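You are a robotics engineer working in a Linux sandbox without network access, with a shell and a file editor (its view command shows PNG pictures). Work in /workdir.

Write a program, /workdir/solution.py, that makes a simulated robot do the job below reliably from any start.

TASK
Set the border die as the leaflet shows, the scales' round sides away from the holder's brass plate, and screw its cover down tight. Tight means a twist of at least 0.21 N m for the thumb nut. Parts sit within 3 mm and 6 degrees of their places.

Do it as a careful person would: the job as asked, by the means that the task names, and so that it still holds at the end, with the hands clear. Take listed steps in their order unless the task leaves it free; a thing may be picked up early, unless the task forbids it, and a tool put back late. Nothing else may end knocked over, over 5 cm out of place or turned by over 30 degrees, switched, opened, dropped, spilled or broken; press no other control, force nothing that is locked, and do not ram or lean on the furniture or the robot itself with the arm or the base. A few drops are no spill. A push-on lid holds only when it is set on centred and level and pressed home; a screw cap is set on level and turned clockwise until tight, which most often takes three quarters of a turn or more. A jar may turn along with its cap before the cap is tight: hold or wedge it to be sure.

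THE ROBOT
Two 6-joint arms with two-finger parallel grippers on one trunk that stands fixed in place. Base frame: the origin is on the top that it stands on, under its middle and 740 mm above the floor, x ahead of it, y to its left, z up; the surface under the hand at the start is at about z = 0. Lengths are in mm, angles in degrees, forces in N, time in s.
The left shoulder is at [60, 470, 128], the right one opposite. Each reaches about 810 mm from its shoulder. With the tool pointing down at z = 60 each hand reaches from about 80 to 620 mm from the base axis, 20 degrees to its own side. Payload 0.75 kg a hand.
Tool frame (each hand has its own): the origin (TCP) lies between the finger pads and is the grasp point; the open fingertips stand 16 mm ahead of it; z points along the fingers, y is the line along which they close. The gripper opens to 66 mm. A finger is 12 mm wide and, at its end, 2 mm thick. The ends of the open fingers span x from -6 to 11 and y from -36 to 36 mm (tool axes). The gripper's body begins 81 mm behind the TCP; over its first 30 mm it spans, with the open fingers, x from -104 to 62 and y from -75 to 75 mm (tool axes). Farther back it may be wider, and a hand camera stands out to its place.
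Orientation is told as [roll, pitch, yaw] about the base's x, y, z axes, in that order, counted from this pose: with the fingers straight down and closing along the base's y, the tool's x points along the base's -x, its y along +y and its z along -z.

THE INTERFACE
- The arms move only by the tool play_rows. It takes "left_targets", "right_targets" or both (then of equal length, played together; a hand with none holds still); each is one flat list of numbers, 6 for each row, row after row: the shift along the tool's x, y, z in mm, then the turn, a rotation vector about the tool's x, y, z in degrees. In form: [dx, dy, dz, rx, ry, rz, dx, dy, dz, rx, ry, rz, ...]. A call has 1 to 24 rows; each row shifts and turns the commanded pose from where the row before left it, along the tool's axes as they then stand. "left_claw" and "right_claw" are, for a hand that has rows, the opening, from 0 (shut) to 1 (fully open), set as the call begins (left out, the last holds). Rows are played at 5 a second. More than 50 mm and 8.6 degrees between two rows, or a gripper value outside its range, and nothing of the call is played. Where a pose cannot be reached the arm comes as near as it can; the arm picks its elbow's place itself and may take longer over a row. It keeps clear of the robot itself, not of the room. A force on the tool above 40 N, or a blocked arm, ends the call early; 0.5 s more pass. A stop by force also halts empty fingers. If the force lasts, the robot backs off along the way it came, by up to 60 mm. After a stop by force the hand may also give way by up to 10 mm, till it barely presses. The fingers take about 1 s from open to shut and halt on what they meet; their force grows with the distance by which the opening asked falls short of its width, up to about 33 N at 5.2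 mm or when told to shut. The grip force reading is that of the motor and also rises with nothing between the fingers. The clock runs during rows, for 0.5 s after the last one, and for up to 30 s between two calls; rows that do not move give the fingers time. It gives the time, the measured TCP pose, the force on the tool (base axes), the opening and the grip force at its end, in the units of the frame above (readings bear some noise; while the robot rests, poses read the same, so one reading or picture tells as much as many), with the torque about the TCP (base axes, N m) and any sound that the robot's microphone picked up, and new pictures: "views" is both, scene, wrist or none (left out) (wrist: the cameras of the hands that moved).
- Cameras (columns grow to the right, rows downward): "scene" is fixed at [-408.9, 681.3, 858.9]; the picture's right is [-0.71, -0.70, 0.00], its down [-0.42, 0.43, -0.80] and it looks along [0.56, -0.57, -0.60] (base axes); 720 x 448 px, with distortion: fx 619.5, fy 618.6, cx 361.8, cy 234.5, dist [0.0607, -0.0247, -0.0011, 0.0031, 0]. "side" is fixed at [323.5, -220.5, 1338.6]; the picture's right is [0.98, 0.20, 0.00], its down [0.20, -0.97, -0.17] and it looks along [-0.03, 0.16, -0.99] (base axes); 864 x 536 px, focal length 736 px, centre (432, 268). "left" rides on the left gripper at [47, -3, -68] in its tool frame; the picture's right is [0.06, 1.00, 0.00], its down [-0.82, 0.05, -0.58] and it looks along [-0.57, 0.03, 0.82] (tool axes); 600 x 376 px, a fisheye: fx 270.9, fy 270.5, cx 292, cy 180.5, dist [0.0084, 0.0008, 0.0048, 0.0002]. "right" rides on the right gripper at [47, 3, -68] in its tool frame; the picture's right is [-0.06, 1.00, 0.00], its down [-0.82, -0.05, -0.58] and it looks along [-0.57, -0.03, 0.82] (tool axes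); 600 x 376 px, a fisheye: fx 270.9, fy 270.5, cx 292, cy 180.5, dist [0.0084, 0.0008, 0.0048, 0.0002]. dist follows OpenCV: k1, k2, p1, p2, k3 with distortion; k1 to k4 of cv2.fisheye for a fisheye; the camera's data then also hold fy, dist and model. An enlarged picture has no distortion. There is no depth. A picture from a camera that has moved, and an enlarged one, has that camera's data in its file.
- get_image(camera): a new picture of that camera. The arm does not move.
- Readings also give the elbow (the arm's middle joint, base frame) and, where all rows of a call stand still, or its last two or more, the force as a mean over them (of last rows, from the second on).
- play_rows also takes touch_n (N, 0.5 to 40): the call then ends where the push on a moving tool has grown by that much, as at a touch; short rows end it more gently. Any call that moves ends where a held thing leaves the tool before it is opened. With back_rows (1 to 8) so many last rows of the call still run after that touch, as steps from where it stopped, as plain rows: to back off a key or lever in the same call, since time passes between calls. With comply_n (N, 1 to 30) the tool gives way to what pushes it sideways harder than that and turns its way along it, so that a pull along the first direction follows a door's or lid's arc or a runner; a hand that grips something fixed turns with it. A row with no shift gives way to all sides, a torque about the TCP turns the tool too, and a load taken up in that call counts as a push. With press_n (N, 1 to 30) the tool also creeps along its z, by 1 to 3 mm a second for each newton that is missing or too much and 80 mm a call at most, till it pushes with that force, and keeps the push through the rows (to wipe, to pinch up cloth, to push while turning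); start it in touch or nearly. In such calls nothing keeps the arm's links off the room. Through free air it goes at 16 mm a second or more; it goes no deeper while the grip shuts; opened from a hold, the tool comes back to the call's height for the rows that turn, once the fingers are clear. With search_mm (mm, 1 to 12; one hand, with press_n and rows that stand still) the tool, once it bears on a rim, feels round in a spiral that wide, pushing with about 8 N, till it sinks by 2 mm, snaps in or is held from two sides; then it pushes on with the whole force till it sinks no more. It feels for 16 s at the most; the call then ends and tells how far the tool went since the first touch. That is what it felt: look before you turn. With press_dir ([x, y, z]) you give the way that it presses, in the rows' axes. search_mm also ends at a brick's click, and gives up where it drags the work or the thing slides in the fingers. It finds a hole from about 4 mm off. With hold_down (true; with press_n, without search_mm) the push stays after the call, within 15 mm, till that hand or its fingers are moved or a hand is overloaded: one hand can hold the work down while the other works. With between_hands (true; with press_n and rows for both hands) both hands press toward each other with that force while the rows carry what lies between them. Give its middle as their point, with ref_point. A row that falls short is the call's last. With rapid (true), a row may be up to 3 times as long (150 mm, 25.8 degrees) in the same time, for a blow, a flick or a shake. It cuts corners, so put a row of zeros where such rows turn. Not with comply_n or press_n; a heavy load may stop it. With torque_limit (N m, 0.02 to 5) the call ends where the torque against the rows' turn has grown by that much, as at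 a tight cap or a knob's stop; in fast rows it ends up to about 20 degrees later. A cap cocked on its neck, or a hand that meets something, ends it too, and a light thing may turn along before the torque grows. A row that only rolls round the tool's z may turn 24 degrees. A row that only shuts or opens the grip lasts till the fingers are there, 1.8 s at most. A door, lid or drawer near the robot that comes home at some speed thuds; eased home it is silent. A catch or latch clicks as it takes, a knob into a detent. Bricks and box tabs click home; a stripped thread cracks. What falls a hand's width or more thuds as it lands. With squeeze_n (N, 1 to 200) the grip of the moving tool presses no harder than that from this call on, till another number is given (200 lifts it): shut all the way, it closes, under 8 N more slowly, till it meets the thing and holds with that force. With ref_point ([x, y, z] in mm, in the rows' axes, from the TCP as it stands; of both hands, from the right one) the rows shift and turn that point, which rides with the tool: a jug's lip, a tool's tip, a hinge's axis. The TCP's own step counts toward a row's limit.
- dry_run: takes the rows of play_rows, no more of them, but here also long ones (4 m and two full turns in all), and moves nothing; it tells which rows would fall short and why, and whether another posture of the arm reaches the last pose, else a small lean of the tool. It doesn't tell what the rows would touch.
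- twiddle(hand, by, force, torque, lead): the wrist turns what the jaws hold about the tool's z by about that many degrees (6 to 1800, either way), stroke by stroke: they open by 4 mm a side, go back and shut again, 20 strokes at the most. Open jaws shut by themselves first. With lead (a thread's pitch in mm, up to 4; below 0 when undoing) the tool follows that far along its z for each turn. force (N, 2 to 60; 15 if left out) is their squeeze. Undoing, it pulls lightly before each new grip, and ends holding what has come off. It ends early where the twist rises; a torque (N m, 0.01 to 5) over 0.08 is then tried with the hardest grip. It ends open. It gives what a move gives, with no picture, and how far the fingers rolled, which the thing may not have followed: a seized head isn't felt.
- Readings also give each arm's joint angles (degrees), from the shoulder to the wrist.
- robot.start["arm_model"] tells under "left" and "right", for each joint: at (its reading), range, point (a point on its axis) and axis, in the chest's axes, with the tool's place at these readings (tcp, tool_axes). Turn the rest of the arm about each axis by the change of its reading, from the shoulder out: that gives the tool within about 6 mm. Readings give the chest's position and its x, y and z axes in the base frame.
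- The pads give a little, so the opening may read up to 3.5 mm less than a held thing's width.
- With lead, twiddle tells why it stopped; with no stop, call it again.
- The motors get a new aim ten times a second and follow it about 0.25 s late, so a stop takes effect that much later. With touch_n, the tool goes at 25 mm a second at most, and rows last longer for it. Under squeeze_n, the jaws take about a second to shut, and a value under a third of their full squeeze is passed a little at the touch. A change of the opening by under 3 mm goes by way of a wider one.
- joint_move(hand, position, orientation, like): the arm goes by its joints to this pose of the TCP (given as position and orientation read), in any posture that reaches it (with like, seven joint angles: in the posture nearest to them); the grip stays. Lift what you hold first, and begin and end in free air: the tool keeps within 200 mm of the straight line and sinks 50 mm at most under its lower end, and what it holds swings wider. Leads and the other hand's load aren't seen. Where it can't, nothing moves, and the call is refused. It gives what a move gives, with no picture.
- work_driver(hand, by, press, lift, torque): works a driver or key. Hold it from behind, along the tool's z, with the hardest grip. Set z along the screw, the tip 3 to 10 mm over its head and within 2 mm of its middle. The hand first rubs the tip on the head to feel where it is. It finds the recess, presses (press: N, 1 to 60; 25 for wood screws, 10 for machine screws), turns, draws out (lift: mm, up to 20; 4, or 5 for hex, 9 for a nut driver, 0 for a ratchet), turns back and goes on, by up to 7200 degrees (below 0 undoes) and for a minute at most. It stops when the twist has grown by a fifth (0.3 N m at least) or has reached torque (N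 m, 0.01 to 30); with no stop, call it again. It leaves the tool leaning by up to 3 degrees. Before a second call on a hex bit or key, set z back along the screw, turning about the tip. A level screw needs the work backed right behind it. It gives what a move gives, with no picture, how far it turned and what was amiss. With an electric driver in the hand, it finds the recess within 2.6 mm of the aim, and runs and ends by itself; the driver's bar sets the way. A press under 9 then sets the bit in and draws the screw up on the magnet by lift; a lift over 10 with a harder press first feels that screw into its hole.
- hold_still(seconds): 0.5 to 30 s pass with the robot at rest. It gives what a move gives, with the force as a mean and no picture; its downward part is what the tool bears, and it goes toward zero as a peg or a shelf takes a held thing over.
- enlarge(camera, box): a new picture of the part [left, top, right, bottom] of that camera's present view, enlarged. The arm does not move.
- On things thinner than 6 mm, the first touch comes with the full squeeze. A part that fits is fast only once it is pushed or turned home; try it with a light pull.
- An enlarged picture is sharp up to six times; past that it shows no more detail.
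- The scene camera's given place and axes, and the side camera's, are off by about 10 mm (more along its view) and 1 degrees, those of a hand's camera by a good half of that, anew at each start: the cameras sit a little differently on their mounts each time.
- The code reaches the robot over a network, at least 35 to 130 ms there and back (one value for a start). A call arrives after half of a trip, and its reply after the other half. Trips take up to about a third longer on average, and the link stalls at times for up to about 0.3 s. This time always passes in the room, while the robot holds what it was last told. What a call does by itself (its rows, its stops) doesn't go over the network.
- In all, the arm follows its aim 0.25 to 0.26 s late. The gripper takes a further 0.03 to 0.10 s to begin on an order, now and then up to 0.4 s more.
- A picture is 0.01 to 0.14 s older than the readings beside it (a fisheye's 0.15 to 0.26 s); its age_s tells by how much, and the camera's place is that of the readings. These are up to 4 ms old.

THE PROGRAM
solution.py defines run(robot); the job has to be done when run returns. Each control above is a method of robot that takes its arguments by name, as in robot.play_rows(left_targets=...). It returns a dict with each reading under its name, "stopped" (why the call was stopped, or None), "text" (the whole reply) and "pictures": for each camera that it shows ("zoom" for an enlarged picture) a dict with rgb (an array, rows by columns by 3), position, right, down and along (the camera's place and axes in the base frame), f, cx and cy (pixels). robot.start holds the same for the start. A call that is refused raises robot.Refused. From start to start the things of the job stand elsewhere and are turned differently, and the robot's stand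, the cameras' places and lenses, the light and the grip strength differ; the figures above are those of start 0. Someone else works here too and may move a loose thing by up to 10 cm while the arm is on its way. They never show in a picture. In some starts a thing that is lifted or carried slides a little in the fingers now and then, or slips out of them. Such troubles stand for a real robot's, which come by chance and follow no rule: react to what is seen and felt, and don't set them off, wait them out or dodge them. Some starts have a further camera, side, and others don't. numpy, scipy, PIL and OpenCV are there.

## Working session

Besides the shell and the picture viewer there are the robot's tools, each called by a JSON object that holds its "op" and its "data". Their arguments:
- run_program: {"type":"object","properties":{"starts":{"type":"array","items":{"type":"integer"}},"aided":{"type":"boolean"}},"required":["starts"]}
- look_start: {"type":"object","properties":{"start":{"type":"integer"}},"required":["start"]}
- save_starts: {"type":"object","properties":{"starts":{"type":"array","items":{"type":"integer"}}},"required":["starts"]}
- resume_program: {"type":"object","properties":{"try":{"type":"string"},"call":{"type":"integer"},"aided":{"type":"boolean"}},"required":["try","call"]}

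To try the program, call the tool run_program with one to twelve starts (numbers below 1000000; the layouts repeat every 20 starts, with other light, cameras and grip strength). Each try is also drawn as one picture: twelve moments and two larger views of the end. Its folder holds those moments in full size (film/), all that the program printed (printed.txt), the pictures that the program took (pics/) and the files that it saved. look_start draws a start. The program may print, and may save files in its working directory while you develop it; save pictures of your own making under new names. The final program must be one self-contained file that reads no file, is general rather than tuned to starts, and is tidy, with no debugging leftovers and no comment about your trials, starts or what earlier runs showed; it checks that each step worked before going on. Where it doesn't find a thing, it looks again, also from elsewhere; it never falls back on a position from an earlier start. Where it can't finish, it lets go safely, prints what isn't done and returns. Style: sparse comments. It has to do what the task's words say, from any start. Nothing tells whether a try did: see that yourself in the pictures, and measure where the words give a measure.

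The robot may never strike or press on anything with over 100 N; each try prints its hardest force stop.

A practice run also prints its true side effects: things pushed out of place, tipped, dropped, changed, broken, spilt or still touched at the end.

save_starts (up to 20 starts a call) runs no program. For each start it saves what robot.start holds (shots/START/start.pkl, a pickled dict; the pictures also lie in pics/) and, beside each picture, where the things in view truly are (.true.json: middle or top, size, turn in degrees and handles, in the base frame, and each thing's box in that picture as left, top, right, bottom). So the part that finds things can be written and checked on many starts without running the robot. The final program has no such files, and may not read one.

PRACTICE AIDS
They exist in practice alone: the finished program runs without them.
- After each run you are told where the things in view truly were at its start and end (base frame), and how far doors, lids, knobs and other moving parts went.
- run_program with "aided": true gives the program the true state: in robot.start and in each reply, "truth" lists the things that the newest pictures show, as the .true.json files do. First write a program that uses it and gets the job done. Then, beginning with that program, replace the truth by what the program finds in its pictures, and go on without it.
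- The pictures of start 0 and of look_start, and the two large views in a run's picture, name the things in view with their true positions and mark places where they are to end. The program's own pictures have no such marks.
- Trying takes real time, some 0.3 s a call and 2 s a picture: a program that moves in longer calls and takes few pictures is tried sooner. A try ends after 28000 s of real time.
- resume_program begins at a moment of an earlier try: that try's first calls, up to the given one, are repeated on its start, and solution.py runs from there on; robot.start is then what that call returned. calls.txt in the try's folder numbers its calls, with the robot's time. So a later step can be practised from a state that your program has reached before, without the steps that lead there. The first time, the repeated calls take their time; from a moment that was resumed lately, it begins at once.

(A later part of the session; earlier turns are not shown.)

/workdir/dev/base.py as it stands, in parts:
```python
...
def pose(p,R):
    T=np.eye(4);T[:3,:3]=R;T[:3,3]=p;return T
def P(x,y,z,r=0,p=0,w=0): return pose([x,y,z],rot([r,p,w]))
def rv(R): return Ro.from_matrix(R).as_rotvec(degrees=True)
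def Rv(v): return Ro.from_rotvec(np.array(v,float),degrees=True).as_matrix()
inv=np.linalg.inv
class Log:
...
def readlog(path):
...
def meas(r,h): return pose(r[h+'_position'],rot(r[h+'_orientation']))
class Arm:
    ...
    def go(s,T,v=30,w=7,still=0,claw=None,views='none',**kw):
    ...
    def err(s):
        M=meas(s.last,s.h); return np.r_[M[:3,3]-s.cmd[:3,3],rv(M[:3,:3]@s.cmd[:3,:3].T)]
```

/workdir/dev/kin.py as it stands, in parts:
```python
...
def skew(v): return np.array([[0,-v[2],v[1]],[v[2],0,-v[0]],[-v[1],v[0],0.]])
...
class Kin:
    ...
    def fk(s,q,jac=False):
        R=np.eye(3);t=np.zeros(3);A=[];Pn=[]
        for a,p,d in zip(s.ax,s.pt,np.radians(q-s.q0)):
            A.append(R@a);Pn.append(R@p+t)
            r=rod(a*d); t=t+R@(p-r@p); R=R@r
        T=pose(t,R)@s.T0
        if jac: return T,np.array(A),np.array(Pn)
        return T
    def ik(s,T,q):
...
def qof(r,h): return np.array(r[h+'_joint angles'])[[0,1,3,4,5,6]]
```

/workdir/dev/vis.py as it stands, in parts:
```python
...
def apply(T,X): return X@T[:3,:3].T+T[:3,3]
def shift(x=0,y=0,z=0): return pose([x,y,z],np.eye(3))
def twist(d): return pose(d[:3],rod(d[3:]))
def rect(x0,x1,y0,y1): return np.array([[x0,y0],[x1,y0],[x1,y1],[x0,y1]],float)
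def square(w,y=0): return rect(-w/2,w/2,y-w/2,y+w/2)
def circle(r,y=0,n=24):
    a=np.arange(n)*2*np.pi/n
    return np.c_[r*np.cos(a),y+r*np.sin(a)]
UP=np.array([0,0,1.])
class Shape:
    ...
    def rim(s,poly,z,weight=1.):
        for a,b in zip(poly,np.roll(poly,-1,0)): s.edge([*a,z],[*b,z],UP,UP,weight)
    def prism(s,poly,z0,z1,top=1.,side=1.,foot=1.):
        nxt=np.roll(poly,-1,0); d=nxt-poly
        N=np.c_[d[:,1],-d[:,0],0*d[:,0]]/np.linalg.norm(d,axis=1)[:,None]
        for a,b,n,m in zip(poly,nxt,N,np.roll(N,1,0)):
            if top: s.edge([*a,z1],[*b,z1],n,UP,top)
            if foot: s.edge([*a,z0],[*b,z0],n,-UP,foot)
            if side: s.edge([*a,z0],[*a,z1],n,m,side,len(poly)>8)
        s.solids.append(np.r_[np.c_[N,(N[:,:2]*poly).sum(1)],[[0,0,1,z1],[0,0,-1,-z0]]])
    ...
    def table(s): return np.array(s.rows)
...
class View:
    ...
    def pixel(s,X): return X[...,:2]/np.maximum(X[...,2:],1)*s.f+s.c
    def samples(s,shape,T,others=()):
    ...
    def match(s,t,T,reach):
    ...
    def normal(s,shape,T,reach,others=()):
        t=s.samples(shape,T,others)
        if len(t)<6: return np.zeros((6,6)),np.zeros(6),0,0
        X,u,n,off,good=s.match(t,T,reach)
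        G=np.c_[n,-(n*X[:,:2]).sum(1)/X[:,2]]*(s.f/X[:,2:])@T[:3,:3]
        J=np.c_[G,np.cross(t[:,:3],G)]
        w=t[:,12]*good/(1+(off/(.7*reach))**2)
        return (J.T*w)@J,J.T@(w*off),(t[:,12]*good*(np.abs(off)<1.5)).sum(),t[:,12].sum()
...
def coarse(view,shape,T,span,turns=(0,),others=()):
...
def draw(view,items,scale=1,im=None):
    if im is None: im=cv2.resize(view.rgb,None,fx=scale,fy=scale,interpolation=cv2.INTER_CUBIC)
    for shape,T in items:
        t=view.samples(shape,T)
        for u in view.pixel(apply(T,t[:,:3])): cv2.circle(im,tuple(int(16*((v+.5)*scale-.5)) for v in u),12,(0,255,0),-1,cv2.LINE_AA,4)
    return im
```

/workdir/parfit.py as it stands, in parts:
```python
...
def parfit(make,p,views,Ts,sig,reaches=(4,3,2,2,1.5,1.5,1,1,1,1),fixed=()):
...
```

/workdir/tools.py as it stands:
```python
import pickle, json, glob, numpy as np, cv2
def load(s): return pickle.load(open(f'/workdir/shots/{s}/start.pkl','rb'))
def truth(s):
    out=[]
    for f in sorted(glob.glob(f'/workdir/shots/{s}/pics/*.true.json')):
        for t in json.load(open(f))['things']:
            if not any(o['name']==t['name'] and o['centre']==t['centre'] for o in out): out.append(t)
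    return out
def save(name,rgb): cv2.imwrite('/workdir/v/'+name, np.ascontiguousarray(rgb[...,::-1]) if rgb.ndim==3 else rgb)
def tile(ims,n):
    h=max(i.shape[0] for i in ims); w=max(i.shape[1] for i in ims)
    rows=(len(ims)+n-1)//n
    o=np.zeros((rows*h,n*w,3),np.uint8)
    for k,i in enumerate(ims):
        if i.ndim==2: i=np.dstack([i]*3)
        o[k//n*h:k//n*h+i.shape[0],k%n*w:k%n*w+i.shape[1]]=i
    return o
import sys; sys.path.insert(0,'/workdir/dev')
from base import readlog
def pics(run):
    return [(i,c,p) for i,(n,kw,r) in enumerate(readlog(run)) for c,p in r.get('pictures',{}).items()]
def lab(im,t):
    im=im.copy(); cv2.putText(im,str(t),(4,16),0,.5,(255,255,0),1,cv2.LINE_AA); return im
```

View /workdir/v/a.png

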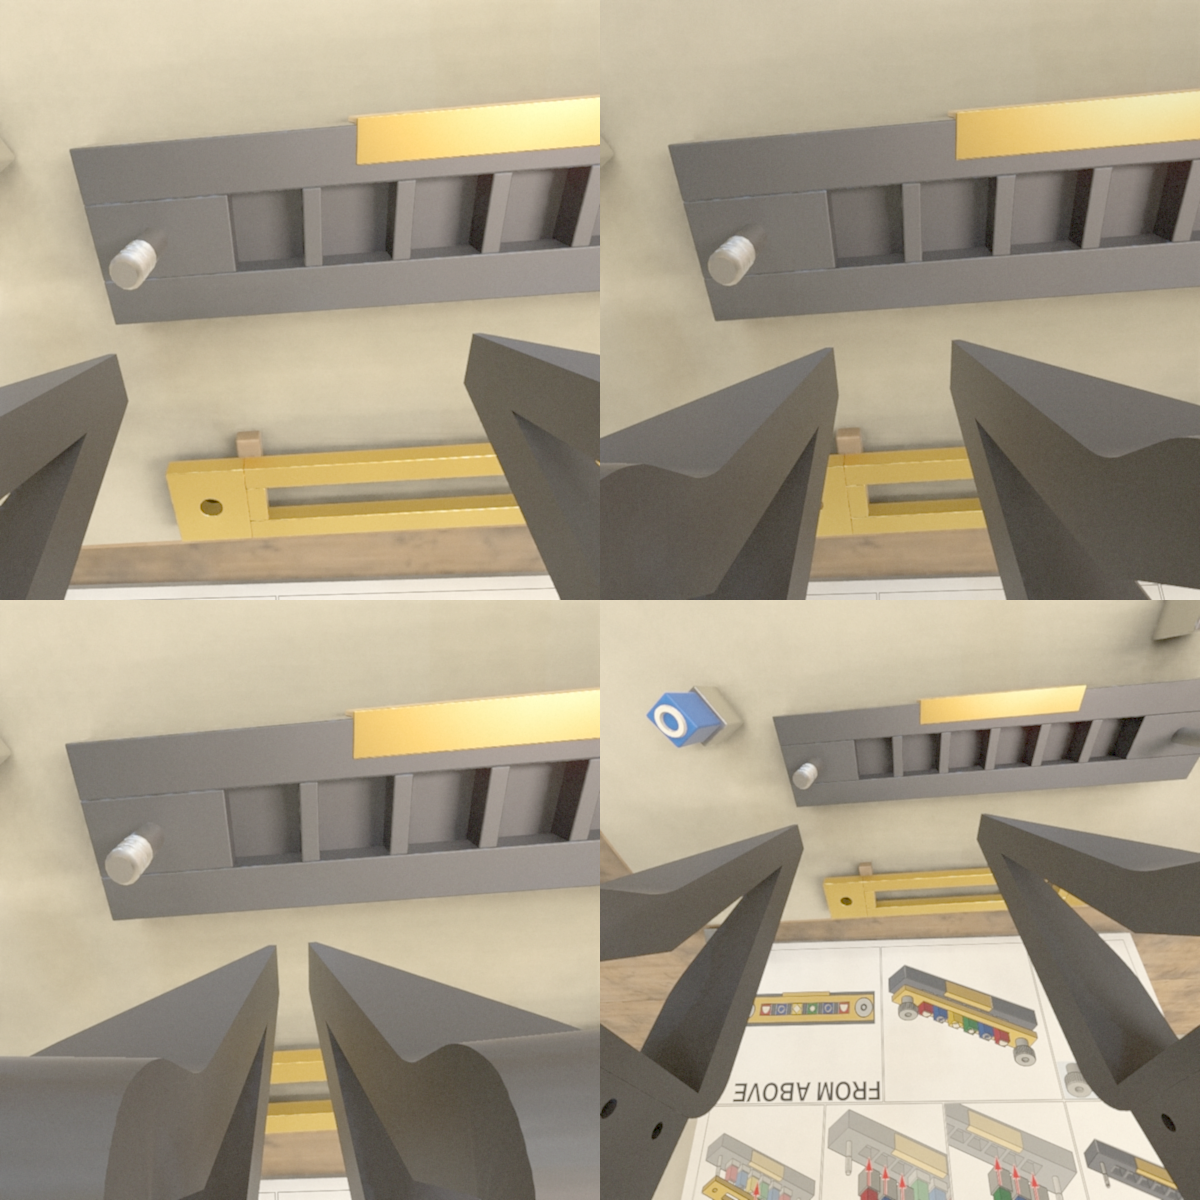

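```bash
cd /workdir; cat > t4.py <<'E'
from parfit import *
def track(run,h):
    L=readlog(run);st=L[0][2];K=Kin(st,h);cmd=meas(st,h);qc=qof(st,h);out=[]
    for i,(n,kw,r) in enumerate(L):
        if n=='play_rows' and h+'_targets' in kw:
            rows=np.reshape(kw[h+'_targets'],(-1,6));qp=qc
            for d in rows:
                cmd=cmd@pose(d[:3],Rv(d[3:]))
                if np.abs(d).max()>0:
                    qp=qc; qc=K.ik(cmd,qc)
                    if qc is None: return out
            out.append((i,qc-qp,qof(r,h)-qc,meas(r,h)[:3,3]-cmd[:3,3],r[h+'_force']))
    return out
if __name__=='__main__':
  for o in track('runs/003_start0','right')[:26]: print(*o)
  for o in track('runs/004_start4','left')[5:24]: print(o[0],np.round(o[1],1),*o[2:4])
E
python3 t4.py
```

```text
4 [  1.34   6.81 -10.02  -0.04   3.05   1.4 ] [-0.11 -0.26  0.73 -0.14 -0.29 -0.17] [ 1.  -2.  -1.7] [-4.5, -11.3, -3.0]
7 [-0.09  0.17 -0.31 -0.    0.14 -0.09] [-0.01 -0.12  0.44 -0.14 -0.13 -0.07] [ 0.5 -1.1 -0.6] [-5.7, -12.7, -2.8]
8 [-0.09  0.17 -0.32 -0.    0.15 -0.09] [ 0.08 -0.09  0.36 -0.14 -0.07  0.02] [-0.3 -0.6 -1. ] [-5.0, -10.8, -2.9]
9 [-0.09  0.17 -0.32 -0.    0.15 -0.09] [ 0.17 -0.17  0.58 -0.14 -0.22  0.11] [-1.2 -0.6 -1. ] [-5.7, -11.2, -3.9]
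10 [-0.09  0.18 -0.33 -0.    0.15 -0.09] [ 0.27  0.06  0.   -0.14  0.13  0.21] [-1.9  0.4 -0.6] [-7.4, -12.4, -3.4]
11 [-0.09  0.18 -0.33 -0.    0.15 -0.09] [ 0.36 -0.12  0.23 -0.14 -0.02  0.3 ] [-2.8  0.5 -0.6] [-3.5, -7.6, -1.2]
12 [-0.09  0.18 -0.34 -0.    0.16 -0.09] [ 0.35 -0.1   0.27 -0.14 -0.08  0.29] [-2.7  0.5 -0.4] [-6.3, -11.7, -2.3]
13 [ 0.09 -0.18  0.33  0.   -0.15  0.09] [ 0.26  0.17 -0.16 -0.14  0.17  0.2 ] [-1.5  0.6 -0.4] [-5.2, -11.7, -3.7]
14 [ 0.09 -0.18  0.33  0.   -0.15  0.09] [ 0.07  0.35 -0.49 -0.14  0.12  0.11] [-0.3  1.  -0.4] [-0.3, -0.5, -0.4]
15 [ 0.09 -0.18  0.33  0.   -0.15  0.09] [-0.03  0.53 -0.81 -0.14  0.27  0.01] [ 0.9  0.9 -0.5] [0.2, 0.5, 1.3]
16 [ 0.09 -0.17  0.32  0.   -0.15  0.09] [-0.12  0.7  -1.04 -0.14  0.22 -0.08] [ 2.1  1.4 -0.6] [3.4, 6.5, 2.4]
17 [ 0.09 -0.17  0.32  0.   -0.15  0.09] [-0.21  0.87 -1.05 -0.14  0.17 -0.17] [ 3.   1.2 -2.4] [3.5, 7.8, 2.7]
18 [ 0.09 -0.17  0.31  0.   -0.14  0.09] [-0.21  0.94 -0.76 -0.14  0.11 -0.17] [ 3.6  0.6 -5.2] [4.6, 9.4, 1.7]
19 [ 0.04  0.35 -0.65  0.    0.3   0.04] [-0.25  0.59 -0.11 -0.14  0.11 -0.21] [ 3.  -1.4 -5.2] [-2.7, -4.4, -2.8]
20 [ 0.04  0.37 -0.68  0.    0.32  0.04] [-0.3   0.32 -0.23 -0.14  0.2  -0.15] [ 3.1 -1.8 -1.7] [-5.0, -11.1, -3.6]
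21 [ 0.04  0.38 -0.7   0.    0.32  0.04] [-0.34  0.14 -0.33 -0.14  0.27 -0.2 ] [ 3.4 -1.8 -0.2] [-6.2, -12.2, -4.1]
22 [ 0.04  0.39 -0.72  0.    0.33  0.04] [-0.28  0.35 -0.6  -0.14  0.34 -0.14] [ 3.2 -1.1 -0.6] [-5.4, -12.7, -2.6]
23 [ 0.04  0.4  -0.74  0.    0.35  0.04] [-0.33  0.06  0.04 -0.14 -0.01 -0.19] [ 3.1 -1.9 -0.6] [-5.9, -12.2, -3.4]
24 [ 0.04  0.41 -0.77  0.    0.36  0.04] [-0.37  0.15 -0.19 -0.14  0.24 -0.23] [ 3.5 -1.7 -0.6] [-5.0, -13.1, -3.1]
25 [-0.04 -0.4   0.74 -0.   -0.34 -0.04] [-0.23  0.54 -0.93 -0.14  0.18 -0.09] [ 3.6  0.3 -0.6] [3.6, 6.1, 3.5]
26 [-0.04 -0.4   0.75 -0.   -0.35 -0.04] [-0.18  0.94 -1.08 -0.14  0.32 -0.04] [ 3.3  0.8 -3.5] [4.5, 8.7, 2.5]
27 [-0.04 -0.39  0.72 -0.   -0.34 -0.04] [-0.14  1.33 -0.6  -0.14  0.06  0.  ] [ 2.7  0.4 -9.6] [5.9, 13.1, 2.5]
28 [-0.04 -0.38  0.7  -0.   -0.33 -0.04] [-0.1   1.71 -1.21 -0.14  0.29  0.04] [ 2.6  1.3 -9.7] [6.5, 12.7, 2.5]
29 [-0.04 -0.37  0.69 -0.   -0.32 -0.04] [-0.05  1.68 -1.09 -0.14  0.2   0.09] [  2.1   1.4 -11.2] [6.4, 14.5, 2.1]
30 [-0.04 -0.36  0.67 -0.   -0.31 -0.04] [-0.01  1.64 -0.96 -0.14  0.21  0.13] [  1.6   1.3 -10.8] [6.2, 14.2, 0.9]
31 [-0.    0.04 -0.26  0.    0.22  0.  ] [-0.01  1.6  -0.7  -0.14 -0.01  0.13] [  1.5   1.3 -11.7] [6.3, 12.1, 1.5]
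72 [0. 0. 0. 0. 0. 0.] [-0.05 -0.59  0.5  -0.14 -0.13  0.  ] [-0.3  2.   2. ]
74 [0. 0. 0. 0. 0. 0.] [-0.05 -0.39  0.3   0.06  0.07  0.  ] [-0.8  1.6  1.5]
76 [-1.6 -0.2  1.2  2.8 -1.   3.7] [ 0.25 -0.37 -0.21 -0.09  0.27 -0.31] [-1.4  -1.37  3.29]
78 [ 0.2  0.4 -2.1 -0.1  1.  -6.1] [-0.38 -0.62  0.8   0.05  0.08  0.24] [-0.53  3.99  1.25]
80 [ 0.7 -1.   5.4  0.1 -4.5 -0.8] [-0.21  0.79 -0.16 -0.    0.14  0.11] [ 2.09  0.7  -5.73]
82 [ 3.5 -4.3  6.3 -5.9 -7.7  3.9] [-0.11  0.32 -0.09 -0.03  0.22 -0.38] [ 0.98  0.22 -2.43]
84 [-0.8  5.3 -9.   1.8  6.8  5.5] [ 0.25 -0.4   0.05 -0.17  0.6  -0.52] [-2.78  1.48  2.36]
86 [-1.  -3.4  5.   0.5 -3.4  4.7] [ 0.1   0.41 -0.26  0.12  0.43 -0.57] [-1.02 -1.08 -1.67]
88 [-0.5  1.1 -2.   0.7  2.2 -7. ] [ 0.23 -0.87  1.24 -0.18 -0.36  0.2 ] [-4.3   2.11  0.16]
90 [  5.6   1.5   1.4 -11.3  -3.5  13.5] [ 0.16 -0.65 -0.12 -0.23  0.29 -0.16] [-0.81  0.45  5.58]
92 [-0.5 -0.7  0.3  0.8  0.2  5.9] [ 0.25  0.42 -0.09  0.05 -0.09 -0.53] [-1.14 -2.15 -2.85]
94 [ 0.6  0.7 -0.4 -1.2 -0.1 -5.6] [-0.17 -0.67  0.77  0.04  0.14  0.38] [0.06 4.17 0.78]
96 [-0.5 -0.6  0.6  0.8 -0.8  6.2] [ 0.37  0.49  0.35 -0.22 -0.45 -0.21] [-1.23 -1.92 -6.6 ]
98 [ 0.7  0.2  1.  -2.3  0.  -5.6] [-0.41 -0.68 -0.14  0.01 -0.24  0.3 ] [3.24 1.1  5.93]
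100 [ 1.3 -2.9  2.4 -2.1 -1.2  8.4] [-0.43  0.39 -0.09  0.16 -0.16 -0.27] [ 3.11  0.16 -1.94]
102 [ 0.   1.6 -2.6 -0.4  2.2 -6.3] [ 0.31 -0.79  0.94  0.03 -0.11  0.52] [-4.49  1.79  0.42]
103 [ 0.1  1.6 -2.7 -0.5  2.2 -6.3] [ 0.24 -0.8   1.13  0.25 -0.33  0.17] [-4.09  1.19  0.68]
105 [-0.   4.1 -6.6  0.3  5.   5.2] [-0.17 -0.3   0.52 -0.41 -0.01 -0.34] [2.63 2.55 0.46]
107 [-1.4  2.9 -5.5  2.3  4.6 -6.6] [-0.07 -0.17  0.09  0.01  0.24  0.09] [-0.39  1.15  1.02]
```

```bash
cd /workdir; cat > t5.py <<'E'
from parfit import *
meta,Ts,reads=pickle.load(open('hold.pkl','rb'))
HT=shift(295,30,12)
logs={s:readlog(f'runs/004_start{s}') for s in (0,4)}
def tpose(t): return pose(np.array(t['centre'])-[0,0,t['size'][2]/2],Rv([0,0,t['yaw']]))
items=[]
for (s,i,h),T in zip(meta,Ts):
    if s==5: continue
    v=View(logs[s][i][2]['pictures']['zoom']); v.free[365:]=0; C=HT@inv(T)
    for t in truth(s):
        if t['tilt']==0 and (t['name'].endswith(' die') or t['name'] in('thumb nut','slotted cover')):
            To=inv(C)@tpose(t); X=apply(To,np.array([[0,0,0],[0,0,t['size'][2]]])); u=v.pixel(X)
            if (u>25).all() and (u<[575,335]).all(): items.append((t['name'],X[1,2],v,To))
pickle.dump([(n,d,dict(rgb=v.rgb,f=v.f,cx=v.c[0]+.5,cy=v.c[1]+.5,position=v.read[:3,3],right=v.read[:3,0],down=v.read[:3,1],along=v.read[:3,2]),T) for n,d,v,T in items],open('items.pkl','wb'))
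ims=[]
for name in('red','blue','green','yellow','thumb'):
    it=sorted([x for x in items if x[0].startswith(name)],key=lambda x:x[1]);print(name,len(it))
    for n,d,v,T in it[:3]:
        g=np.mgrid[-17:17:.17,-17:17:.17]; X=np.dstack([g[1],-g[0],0*g[0]+(46 if name!='thumb' else 26)])
        ims.append(cv2.remap(v.rgb,v.pixel(apply(T,X)).astype(np.float32),None,cv2.INTER_CUBIC))
        u=v.pixel(apply(T,np.array([0,0,23 if name!='thumb' else 13.]))); ims.append(cv2.resize(cv2.getRectSubPix(v.rgb,(int(60*v.f/d),)*2,tuple(u)),(200,200),interpolation=cv2.INTER_CUBIC))
save('a.png',tile(ims,6))
E
python3 t5.py
```

```text
red 25
blue 31
green 0
yellow 2
thumb 10
```

View /workdir/v/a.png

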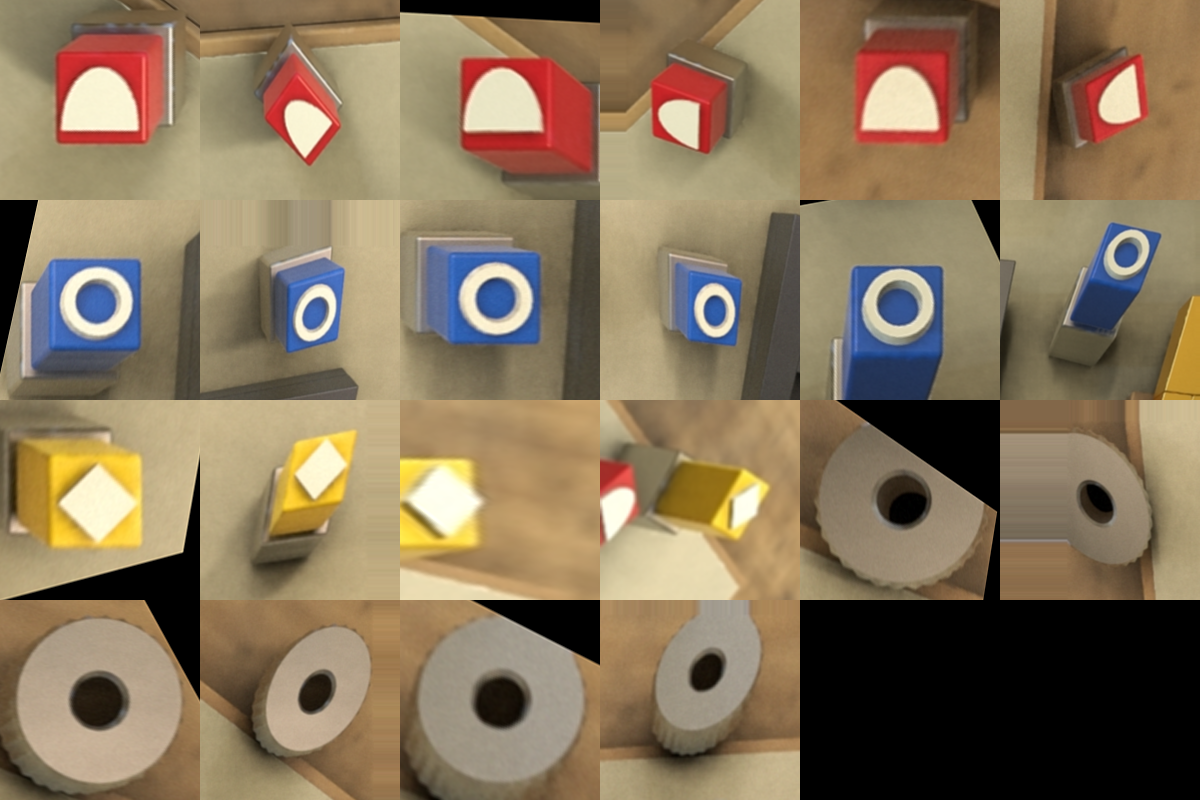

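```bash
cd /workdir; cat > t6.py <<'E'
from parfit import *
items=pickle.load(open('items.pkl','rb'))
def die(kind):
  def make(p):
    s=Shape(2.1)
    s.prism(square(p['fw']),p['f0'],p['fh'],.5,.5,.5)
    s.prism(square(p['hw']),p['fh'],p['hh'])
    if kind=='blue':
        s.prism(circle(p['r'],0,16),p['hh'],46,side=0,foot=.5); s.rim(circle(p['ri'],0,10),46)
    if kind=='red':
        a=np.linspace(0,np.pi,11); s.prism(np.c_[p['a']*np.cos(a),p['y0']+p['b']*np.sin(a)],p['hh'],46,side=0,foot=.5)
    if kind=='yellow': s.prism(circle(p['r'],0,4),p['hh'],46,side=0,foot=.5)
    return s
  return make
def cover(p):
    s=Shape(5)
    s.prism(rect(-114,114,-p['w'],p['w']),0,p['h'])
    s.rim(rect(-p['sl'],p['sl'],-p['sw'],p['sw']),p['h'])
    for x in(-p['hx'],p['hx']): s.rim(circle(p['r'],0,12)+[x,0],p['h'])
    return s
ims=[]
base=dict(fw=20,f0=0,fh=22,hw=15.5,hh=44.5)
for name,make,p,fx in(('blue',die('blue'),dict(base,r=6.1,ri=3.7),()),('red',die('red'),dict(base,a=6.5,b=11,y0=-5.3),()),('yellow',die('yellow'),dict(base,r=6.7),()),('slotted',cover,dict(w=19,h=9,sl=76,sw=9,hx=98,r=5.5),())):
    it=sorted([x for x in items if x[0].startswith(name)],key=lambda x:x[1])[:25]
    vs=[View(x[2]) for x in it]
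    for v in vs:v.free[365:]=0
    S=make(p); Ts=[coarse(v,S,x[3],8)[0] for v,x in zip(vs,it)]
    # keep the depth and tilt that the holder gave
    import parfit as pf
    p,Ts=parfit(make,p,vs,Ts,[3,3,.03,.002,.002,.05],reaches=(3,2,2,1.5,1.5,1,1,1),fixed=fx)
    for v,T,x in list(zip(vs,Ts,it))[:2]:
        im=draw(v,[(make(p),T)],3 if name!='slotted' else 1)
        u=v.pixel(apply(T,np.array([0,0,23.])))*(3 if name!='slotted' else 1); ims.append(cv2.getRectSubPix(im,(400,400),tuple(u)))
save('a.png',tile(ims,4))
E
python3 t6.py
cat > t7.py <<'E'
from parfit import *
def finger(p,w):
    s=Shape(1.5); E=np.array([1,0,0.])
    for g in(-1,1):
        y=w/2+p['y0']
        A=[p['xa'],g*y,p['za']];B=[p['xb'],g*y,p['zb']];C=[p['xc'],g*y,-30];A2=[p['xa'],g*(y+p['t']),p['za']];D=[p['xd'],g*(y+p['yd']),-5]
        for a,b,n in((A,B,6),(B,C,16),(A2,D,12),(A,A2,1)):
            a,b=np.array(a),np.array(b)
            for t in (np.arange(n)+.5)/n: s.rows.append(np.r_[a+t*(b-a),(b-a)/np.linalg.norm(b-a),-UP,-UP,1,0])
    return s
D=pickle.load(open('D.pkl','rb'))
groups=[]
for s in(0,4,5):
  L=readlog(f'runs/004_start{s}')
  for h in('right','left'):
    g=[(View(r['pictures']['zoom']),L[i-1][2][h+'_width']) for i,(n,kw,r) in enumerate(L) if n=='enlarge' and kw['box']==[170,20,430,200] and kw['camera']==h]
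    groups.append((s,h,g,D[s,h][1]))
p=dict(xa=10,za=16,xb=0,zb=16,xc=-8,t=1.2,y0=0,xd=14,yd=17)
Ts=[]
for s,h,g,M in groups:
    v,w=g[0];T,sc=coarse(v,finger(p,w),inv(M),60);Ts.append(T)
keys=[k for k in p if k not in('y0',)]
for reach in(10,10,8,6,6,4,4,3,2,2,1,1,1):
    n=len(keys);HH=np.zeros((n+36,n+36));gg=np.zeros(n+36);HH[:n,:n]=np.eye(n)*.01;q=[]
    for j,((s,h,g,M),T) in enumerate(zip(groups,Ts)):
        idx=np.r_[0:n,n+6*j:n+6*j+6]
        for v,w in g:
            S=finger(p,w);tab=S.table
            S.table=np.c_[tab,np.stack([(finger({**p,k:p[k]+1e-4},w).table[:,:3]-tab[:,:3])/1e-4 for k in keys],1).reshape(len(tab),-1)]
            t=v.samples(S,T); X,u,nn,off,good=v.match(t,T,reach)
            G=np.c_[nn,-(nn*X[:,:2]).sum(1)/X[:,2]]*(v.f/X[:,2:])@T[:3,:3]
            J=np.c_[np.einsum('nkj,nj->nk',t[:,14:].reshape(len(t),-1,3),G),G,np.cross(t[:,:3],G)]
            ww=good/(1+(off/(.7*reach))**2)/reach**2
            HH[np.ix_(idx,idx)]+=(J.T*ww)@J;gg[idx]+=J.T@(ww*off);q.append((abs(off)<1).mean())
        # prior in the camera's frame
        Ad=np.zeros((6,6));R=T[:3,:3];Ad[:3,:3]=Ad[3:,3:]=R;Ad[:3,3:]=skew(T[:3,3])@R
        E=inv(M)@inv(T);e=np.r_[E[:3,3],lg(E[:3,:3])];W=np.diag(1/np.array([4,4,5,.01,.01,.01])**2)
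        HH[n+6*j:n+6*j+6,n+6*j:n+6*j+6]+=Ad.T@W@Ad;gg[n+6*j:n+6*j+6]+=Ad.T@W@e
    d=np.linalg.solve(HH,gg)
    for k,x in zip(keys,d):p[k]+=x
    Ts=[T@twist(d[n+6*j:n+6*j+6]) for j,T in enumerate(Ts)]
print({k:round(float(x),2) for k,x in p.items()},np.mean(q))
for (s,h,g,M),T in zip(groups,Ts):
    E=inv(M)@inv(T);print(s,h,E[:3,3],rv(E[:3,:3]),'cam in tool',inv(T)[:3,3])
save('b.png',tile([draw(g[k][0],[(finger(p,g[k][1]),T)])[280:] for (s,h,g,M),T,k in zip(groups,Ts,(0,1,2,3,0,2))],2))
E
python3 t7.py
```

```text
{'fw': 19.34, 'f0': 0.4, 'fh': 22.59, 'hw': 15.41, 'hh': 44.66, 'r': 6.18, 'ri': 3.74} 0.7169363 0.6243544
{'fw': 19.49, 'f0': 0.61, 'fh': 22.62, 'hw': 15.3, 'hh': 44.6, 'a': 6.75, 'b': 11.08, 'y0': -5.28} 0.65678996 0.37481806
{'fw': 18.53, 'f0': -0.3, 'fh': 22.3, 'hw': 15.3, 'hh': 44.37, 'r': 6.92} 0.6233529 0.5536268
{'w': 18.84, 'h': 8.37, 'sl': 74.26, 'sw': 8.71, 'hx': 98.18, 'r': 4.8} 0.8852526 0.64423484
{'xa': 9.2, 'za': 16.58, 'xb': -0.75, 'zb': 16.71, 'xc': -8.51, 't': 1.47, 'y0': 0.0, 'xd': 13.74, 'yd': 10.64} 0.7170924023695618
0 right [-3.28  3.41 -2.87] [-0.87 -0.11 -0.17] cam in tool [ 45.41  -0.11 -72.16]
0 left [5.47 2.98 6.81] [0.17 0.15 0.  ] cam in tool [ 42.11   2.41 -64.64]
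4 right [-1.5  -2.23 -2.42] [-0.08 -0.34 -0.13] cam in tool [ 49.81   0.79 -68.54]
4 left [ 2.45 -3.02  0.3 ] [-0.09 -0.16  1.4 ] cam in tool [ 50.1    0.59 -66.52]
5 right [-1.26  5.47  3.11] [ 0.16 -0.05  0.56] cam in tool [ 41.36   0.38 -68.58]
5 left [-1.54 -6.02 -4.03] [ 0.67 -0.48  0.27] cam in tool [ 53.29  -3.58 -68.55]
```

View /workdir/v/a.png

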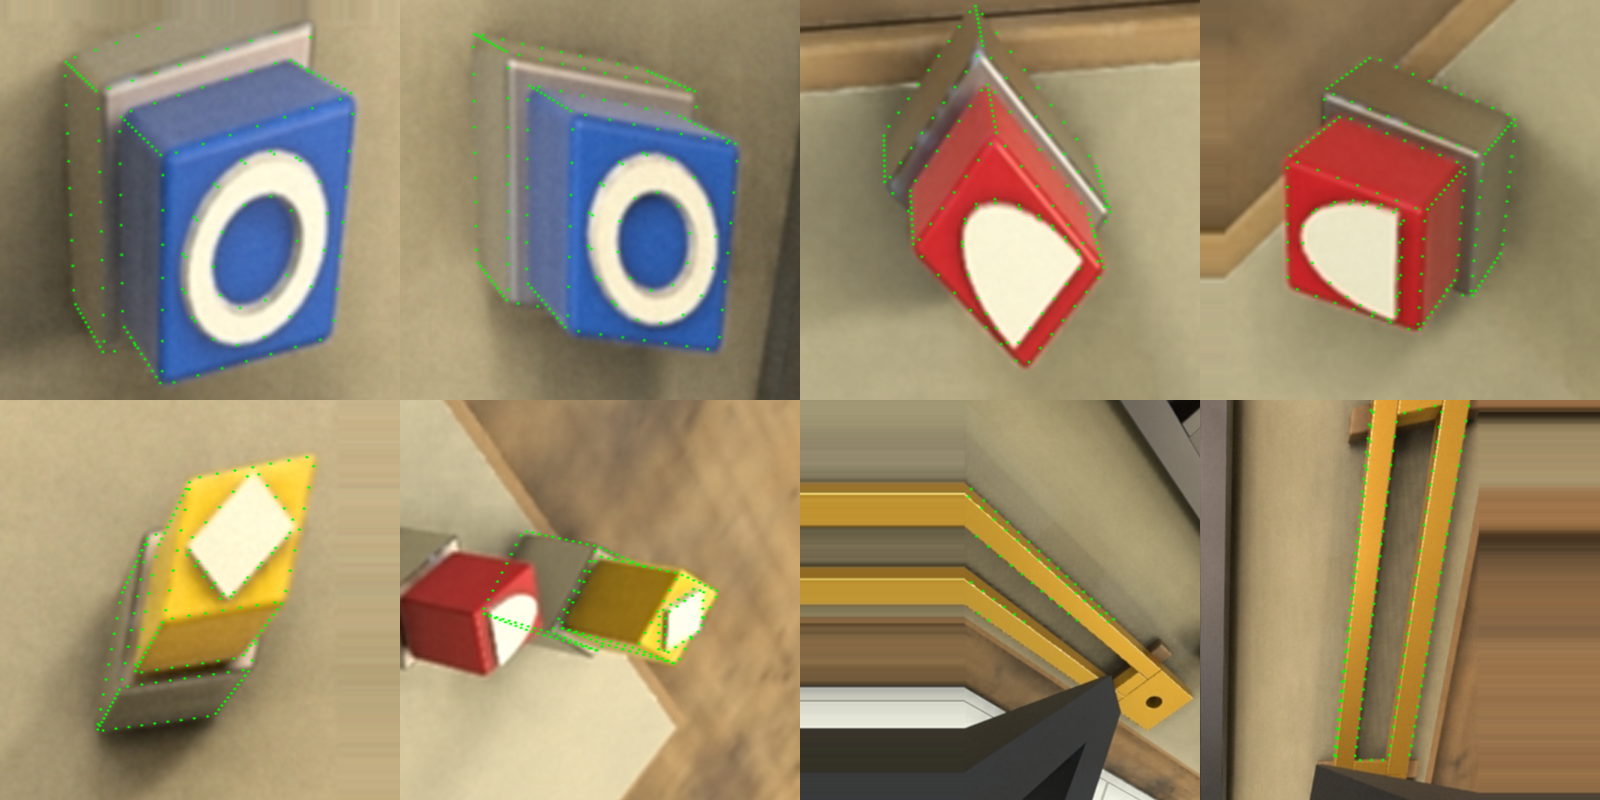

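View /workdir/v/b.png

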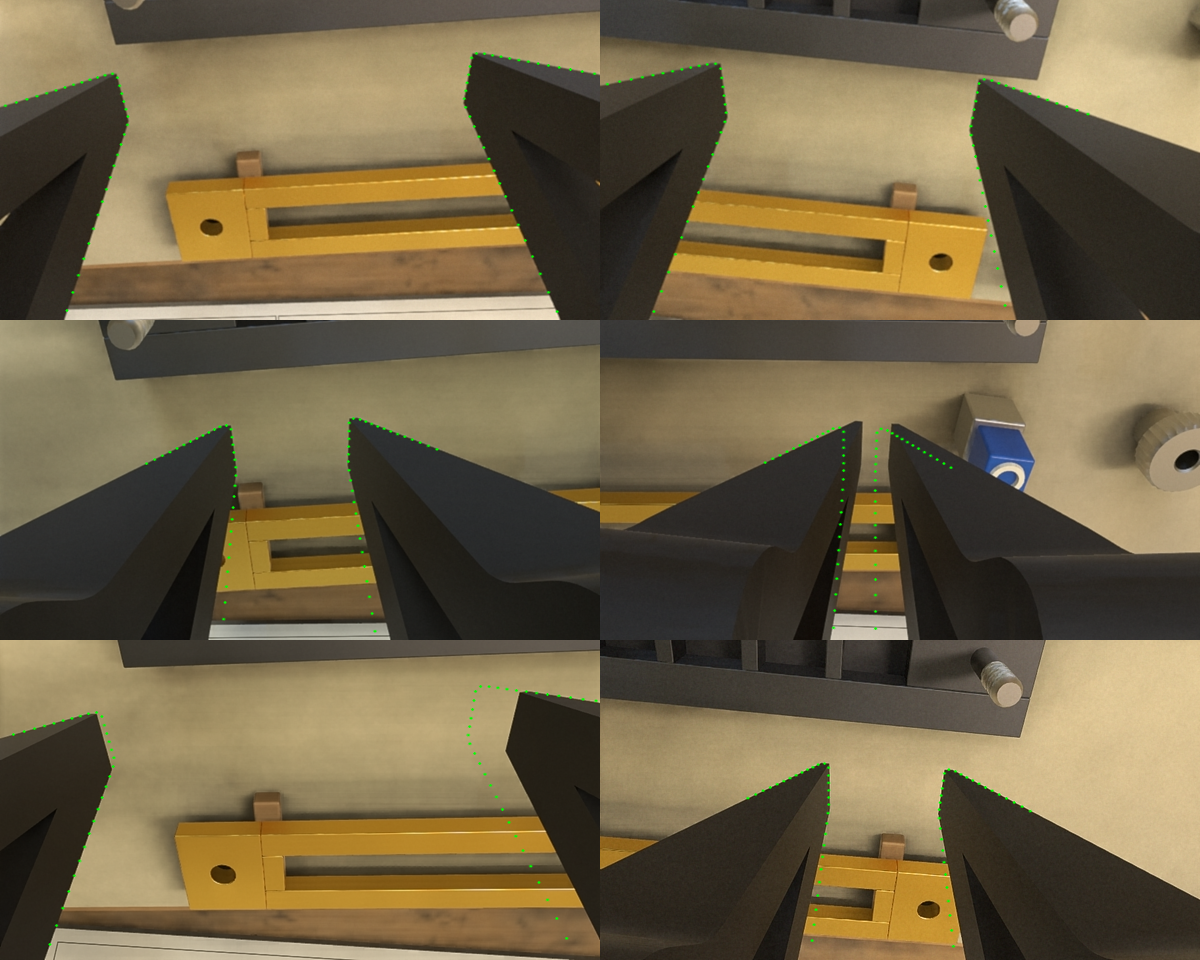

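```bash
cd /workdir; python3 - <<'E'
s=open('t7.py').read()
s=s.replace("C=[p['xc'],g*y,-30]","C=[p['xc'],g*(y+p['yc']),-30]").replace("xd=14,yd=17","xd=13.7,yd=10.6,yc=1.5").replace("xa=10,za=16,xb=0,zb=16","xa=9.2,za=16.6,xb=-.7,zb=16.6")
s=s.replace("T,sc=coarse(v,finger(p,w),inv(M),60);","T,sc=max((coarse(v,finger(p,w),shift(0,0,z)@inv(M),70) for z in range(-14,15,2)),key=lambda x:x[1]);")
s=s.replace("(10,10,8,6,6,4,4,3,2,2,1,1,1)","(6,6,4,4,3,2,2,1,1,1,1,1)").replace("if k not in('y0',)","if k not in()")
s+="\npickle.dump({(s,h):T for (s,h,g,M),T in zip(groups,Ts)},open('fing.pkl','wb'))\n"
open('t7.py','w').write(s)
E
python3 t7.py
```

```text
{'xa': 9.27, 'za': 16.32, 'xb': -0.74, 'zb': 16.41, 'xc': -17.49, 't': 1.58, 'y0': -0.13, 'xd': 13.53, 'yd': 11.17, 'yc': 4.7} 0.9984116308706473
0 right [-3.44  3.84 -2.54] [-0.57 -0.02 -0.17] cam in tool [ 44.88  -0.3  -72.14]
0 left [4.89 2.99 6.9 ] [0.16 0.47 0.08] cam in tool [ 42.02   1.84 -64.57]
4 right [-1.19 -2.24 -2.28] [-0.09 -0.51 -0.16] cam in tool [ 49.72   1.1  -68.41]
4 left [ -0.83   0.32 -10.02] [0.26 0.16 0.01] cam in tool [ 53.09  -2.87 -76.89]
5 right [-3.58  1.73 12.7 ] [-0.38 -0.1  -0.41] cam in tool [ 39.05  -2.09 -58.58]
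5 left [-2.29 -6.25 -3.96] [ 0.52 -0.08  0.32] cam in tool [ 53.39  -4.34 -68.37]
```

```bash
cd /workdir; cat > t8.py <<'E'
from parfit import *
from scipy.optimize import least_squares
from scipy.sparse import lil_matrix
D=pickle.load(open('D.pkl','rb'));F=pickle.load(open('fing.pkl','rb'))
keys=[k for k in D if k!=(5,'right')]
HT=shift(295,30,12)
def res(x,raw=False):
    out=[];rw=[]
    G=twist(np.r_[x[:3],np.radians(x[3:6])]); Hh=shift(x[6],0,x[7])@HT
    for j,k in enumerate(keys):
        K,M,d=D[k]; y=x[8+12*j:20+12*j]; Mt=G@inv(F[k]); o=[]
        for q,C,_,tau,sg,T in d:
            dq=y[:6]+y[6:12]*tau
            E=inv(Hh)@K.fk(q+dq)@Mt@T
            o.append(np.r_[E[:3,3],rv(E[:3,:3])*2])
        rw.append(np.array(o)/[1,1,1,2,2,2]); out+=[np.ravel(o)*2,y[:6]/2,y[6:]/[1,.2,.2,.5,.5,1]]
    return rw if raw else np.concatenate(out+[x[:8]*.3])
r=least_squares(res,np.zeros(8+12*len(keys)),loss='soft_l1',max_nfev=12);x=r.x
print('tool<-finger frame',x[:6],'holder dx dz',x[6:8])
for j,(k,o) in enumerate(zip(keys,res(x,True))): print(k,x[8+12*j:20+12*j],1.48*np.median(abs(o),0),np.median(o,0))
print(np.array([t[3] for t in D[keys[0]][2]]).mean(0))
E
time python3 t8.py
```

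```text
tool<-finger frame [-0.25 -0.12  0.04 -0.07  0.07  0.3 ] holder dx dz [0.16 0.06]
(0, 'right') [ 0.23  0.03 -0.02 -0.16 -0.11  0.62  0.    0.02 -0.09  0.05 -0.08  0.  ] [0.41 0.96 0.35 0.23 0.47 0.16] [ 0.07 -0.13  0.06  0.    0.16  0.11]
(0, 'left') [-0.17 -0.03  0.02  2.81 -0.25  0.86 -0.   -0.09  0.07  0.07  0.01 -0.  ] [2.54 1.75 2.74 1.49 2.   0.26] [-0.33 -0.3   0.32  1.01 -1.35  0.05]
(4, 'right') [ 0.12  0.09 -0.02  0.11 -0.6   0.4   0.   -0.   -0.04  0.22 -0.09  0.  ] [0.46 0.33 0.41 0.2  0.38 0.17] [ 0.07  0.    0.02 -0.08  0.05  0.1 ]
(4, 'left') [ 0.48  0.22 -0.03 -2.   -0.03 -1.03  0.    0.03 -0.14  0.22 -0.1  -0.  ] [0.89 1.44 1.78 0.47 0.8  0.23] [-0.17  0.53  0.14 -0.31  0.4   0.14]
(5, 'left') [-0.96 -0.21  0.09  1.9   0.69  0.9  -0.   -0.03  0.18  0.02 -0.08 -0.  ] [1.59 1.7  1.07 0.18 1.24 0.98] [ 0.05 -0.29 -0.48 -0.   -0.83 -0.56]
[ 0.    9.2   4.51 -0.06  0.13  0.  ]
real	0m9.767s
user	0m10.965s
sys	0m0.044s
```

```bash
cd /workdir; python3 - <<'E'
s=open('t8.py').read()
s=s.replace("r=least_squares(res,np.zeros(8+12*len(keys)),loss='soft_l1',max_nfev=12);x=r.x","""x=np.zeros(8+12*len(keys))
for it in range(8):
    r=res(x);J=np.array([(res(x+1e-4*e)-r)/1e-4 for e in np.eye(len(x))]).T
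    w=1/(1+(r/1.5)**2) if it else np.ones(len(r))
    x-=np.linalg.solve((J.T*w)@J,J.T@(w*r))""")
open('t8.py','w').write(s)
E
time python3 t8.py
```

```text
tool<-finger frame [-0.97  0.21 -0.69  0.1   0.16  0.6 ] holder dx dz [-0.51  1.16]
(0, 'right') [ 0.5  -0.08  0.06 -0.41 -0.21  0.7   0.    0.01 -0.06  0.12 -0.58  0.  ] [0.3  0.59 0.18 0.21 0.43 0.05] [-0.07 -0.04  0.05  0.    0.1  -0.  ]
(0, 'left') [-1.26 -1.7   0.41  4.36 -0.45  0.01  0.    0.08  0.05  0.52  0.61  0.  ] [0.95 1.07 0.35 0.27 0.42 0.12] [ 0.14 -0.38  0.01  0.17 -0.12  0.03]
(4, 'right') [ 0.27 -0.31  0.58  0.   -0.99  0.36  0.    0.   -0.04  0.13 -0.54 -0.  ] [0.45 0.33 0.31 0.18 0.33 0.1 ] [0.03 0.08 0.03 0.01 0.05 0.05]
(4, 'left') [ 1.09  0.91 -0.63 -2.8   0.04 -0.21  0.   -0.05 -0.02 -0.03 -0.01 -0.  ] [0.56 0.54 0.49 0.12 0.41 0.05] [-0.05 -0.12 -0.01 -0.03 -0.11 -0.01]
(5, 'left') [-1.27  0.05 -0.71  2.46  1.58  1.48  0.   -0.01  0.16 -0.18 -0.04 -0.  ] [1.04 0.53 0.39 0.12 0.32 0.07] [-0.17  0.07 -0.13 -0.04 -0.06  0.03]
[ 0.    9.2   4.51 -0.06  0.13  0.  ]
real	0m9.077s
user	0m9.982s
sys	0m0.030s
```

```bash
cd /workdir; cat > solution.py <<'E'
import sys; sys.path.insert(0,'/workdir/dev')
from kin import *
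def run(robot):
    robot=Log(robot)
    A={h:Arm(robot,h) for h in('left','right')}
    rng=np.random.default_rng(1)
    A['right'].go(P(300,-400,280))
    h='left';a=A[h];K=Kin(robot.start,h)
    def play(qs):
        rows=[];prev=a.cmd
        for q in qs:
            B=K.fk(q);D=inv(prev)@B;rows+=[*D[:3,3],*rv(D[:3,:3])];prev=B
        a.cmd=prev;a.last=robot.play_rows(left_targets=[float(x) for x in rows])
        return K.ik(meas(a.last,h),qs[-1])
    band=np.array([.35,1.0,.8,.2,.35,.4])
    for y in(70,-10):
        a.go(P(295,y,110,0,0,90));print('at',y,a.err())
        r=robot.joint_move(hand=h,position=[295,y,110],orientation=[0,0,90]);a.last=r;print('jm',a.err(),r['t'])
        for k in range(4): a.go(a.cmd);print('zero',a.err())
        for k in range(3): a.last=robot.hold_still(seconds=.5);print('hold',a.err())
        for name,amp in(('none',[]),('p2x10',[1.5*(1-k/11)*(-1)**k for k in range(10)]),('p4x12',[1.4*(1-(k//2)/8)*(-1)**(k//2) for k in range(12)]),('p4x22',[1.4*(1-(k//2)/14)*(-1)**(k//2) for k in range(22)])):
            E=[];Q=[]
            for k in range(8):
                T=P(*(np.array([295,y,110])+rng.normal(0,4,3)),0,0,90);q=K.ik(T,qof(a.last,h))
                qm=play([q]+[q+x*band for x in amp]+[q]);E.append(a.err());Q.append(qm-q)
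            print(name,'mean',np.mean(E,0),'sd',np.std(E,0),'q',np.mean(Q,0),np.std(Q,0))
    a.go(P(300,250,150,0,0,0),claw=.5)
    b=A['right'];b.go(P(300,-60,150,75,0,0),claw=1)
    b.go(P(300,40,215,90,0,0)@pose([0,0,0],Rv([0,35,0])))
    print(b.err())
    for w in(0,90):
        a.go(P(300,250,150,0,0,w),still=2);robot.enlarge(camera='right',box=[150,0,450,260])
        for cam in('scene',):
            p=robot.start['pictures'][cam];d=np.array([300,250,230])-p['position'];c=np.array([p['cx'],p['cy']])+p['f']*np.array([d@p['right'],d@p['down']])/(d@p['along'])
            robot.enlarge(camera=cam,box=[int(c[0]-130),max(0,int(c[1]-100)),int(c[0]+130),int(c[1]+100)])
E
```

```text
(no output)
```

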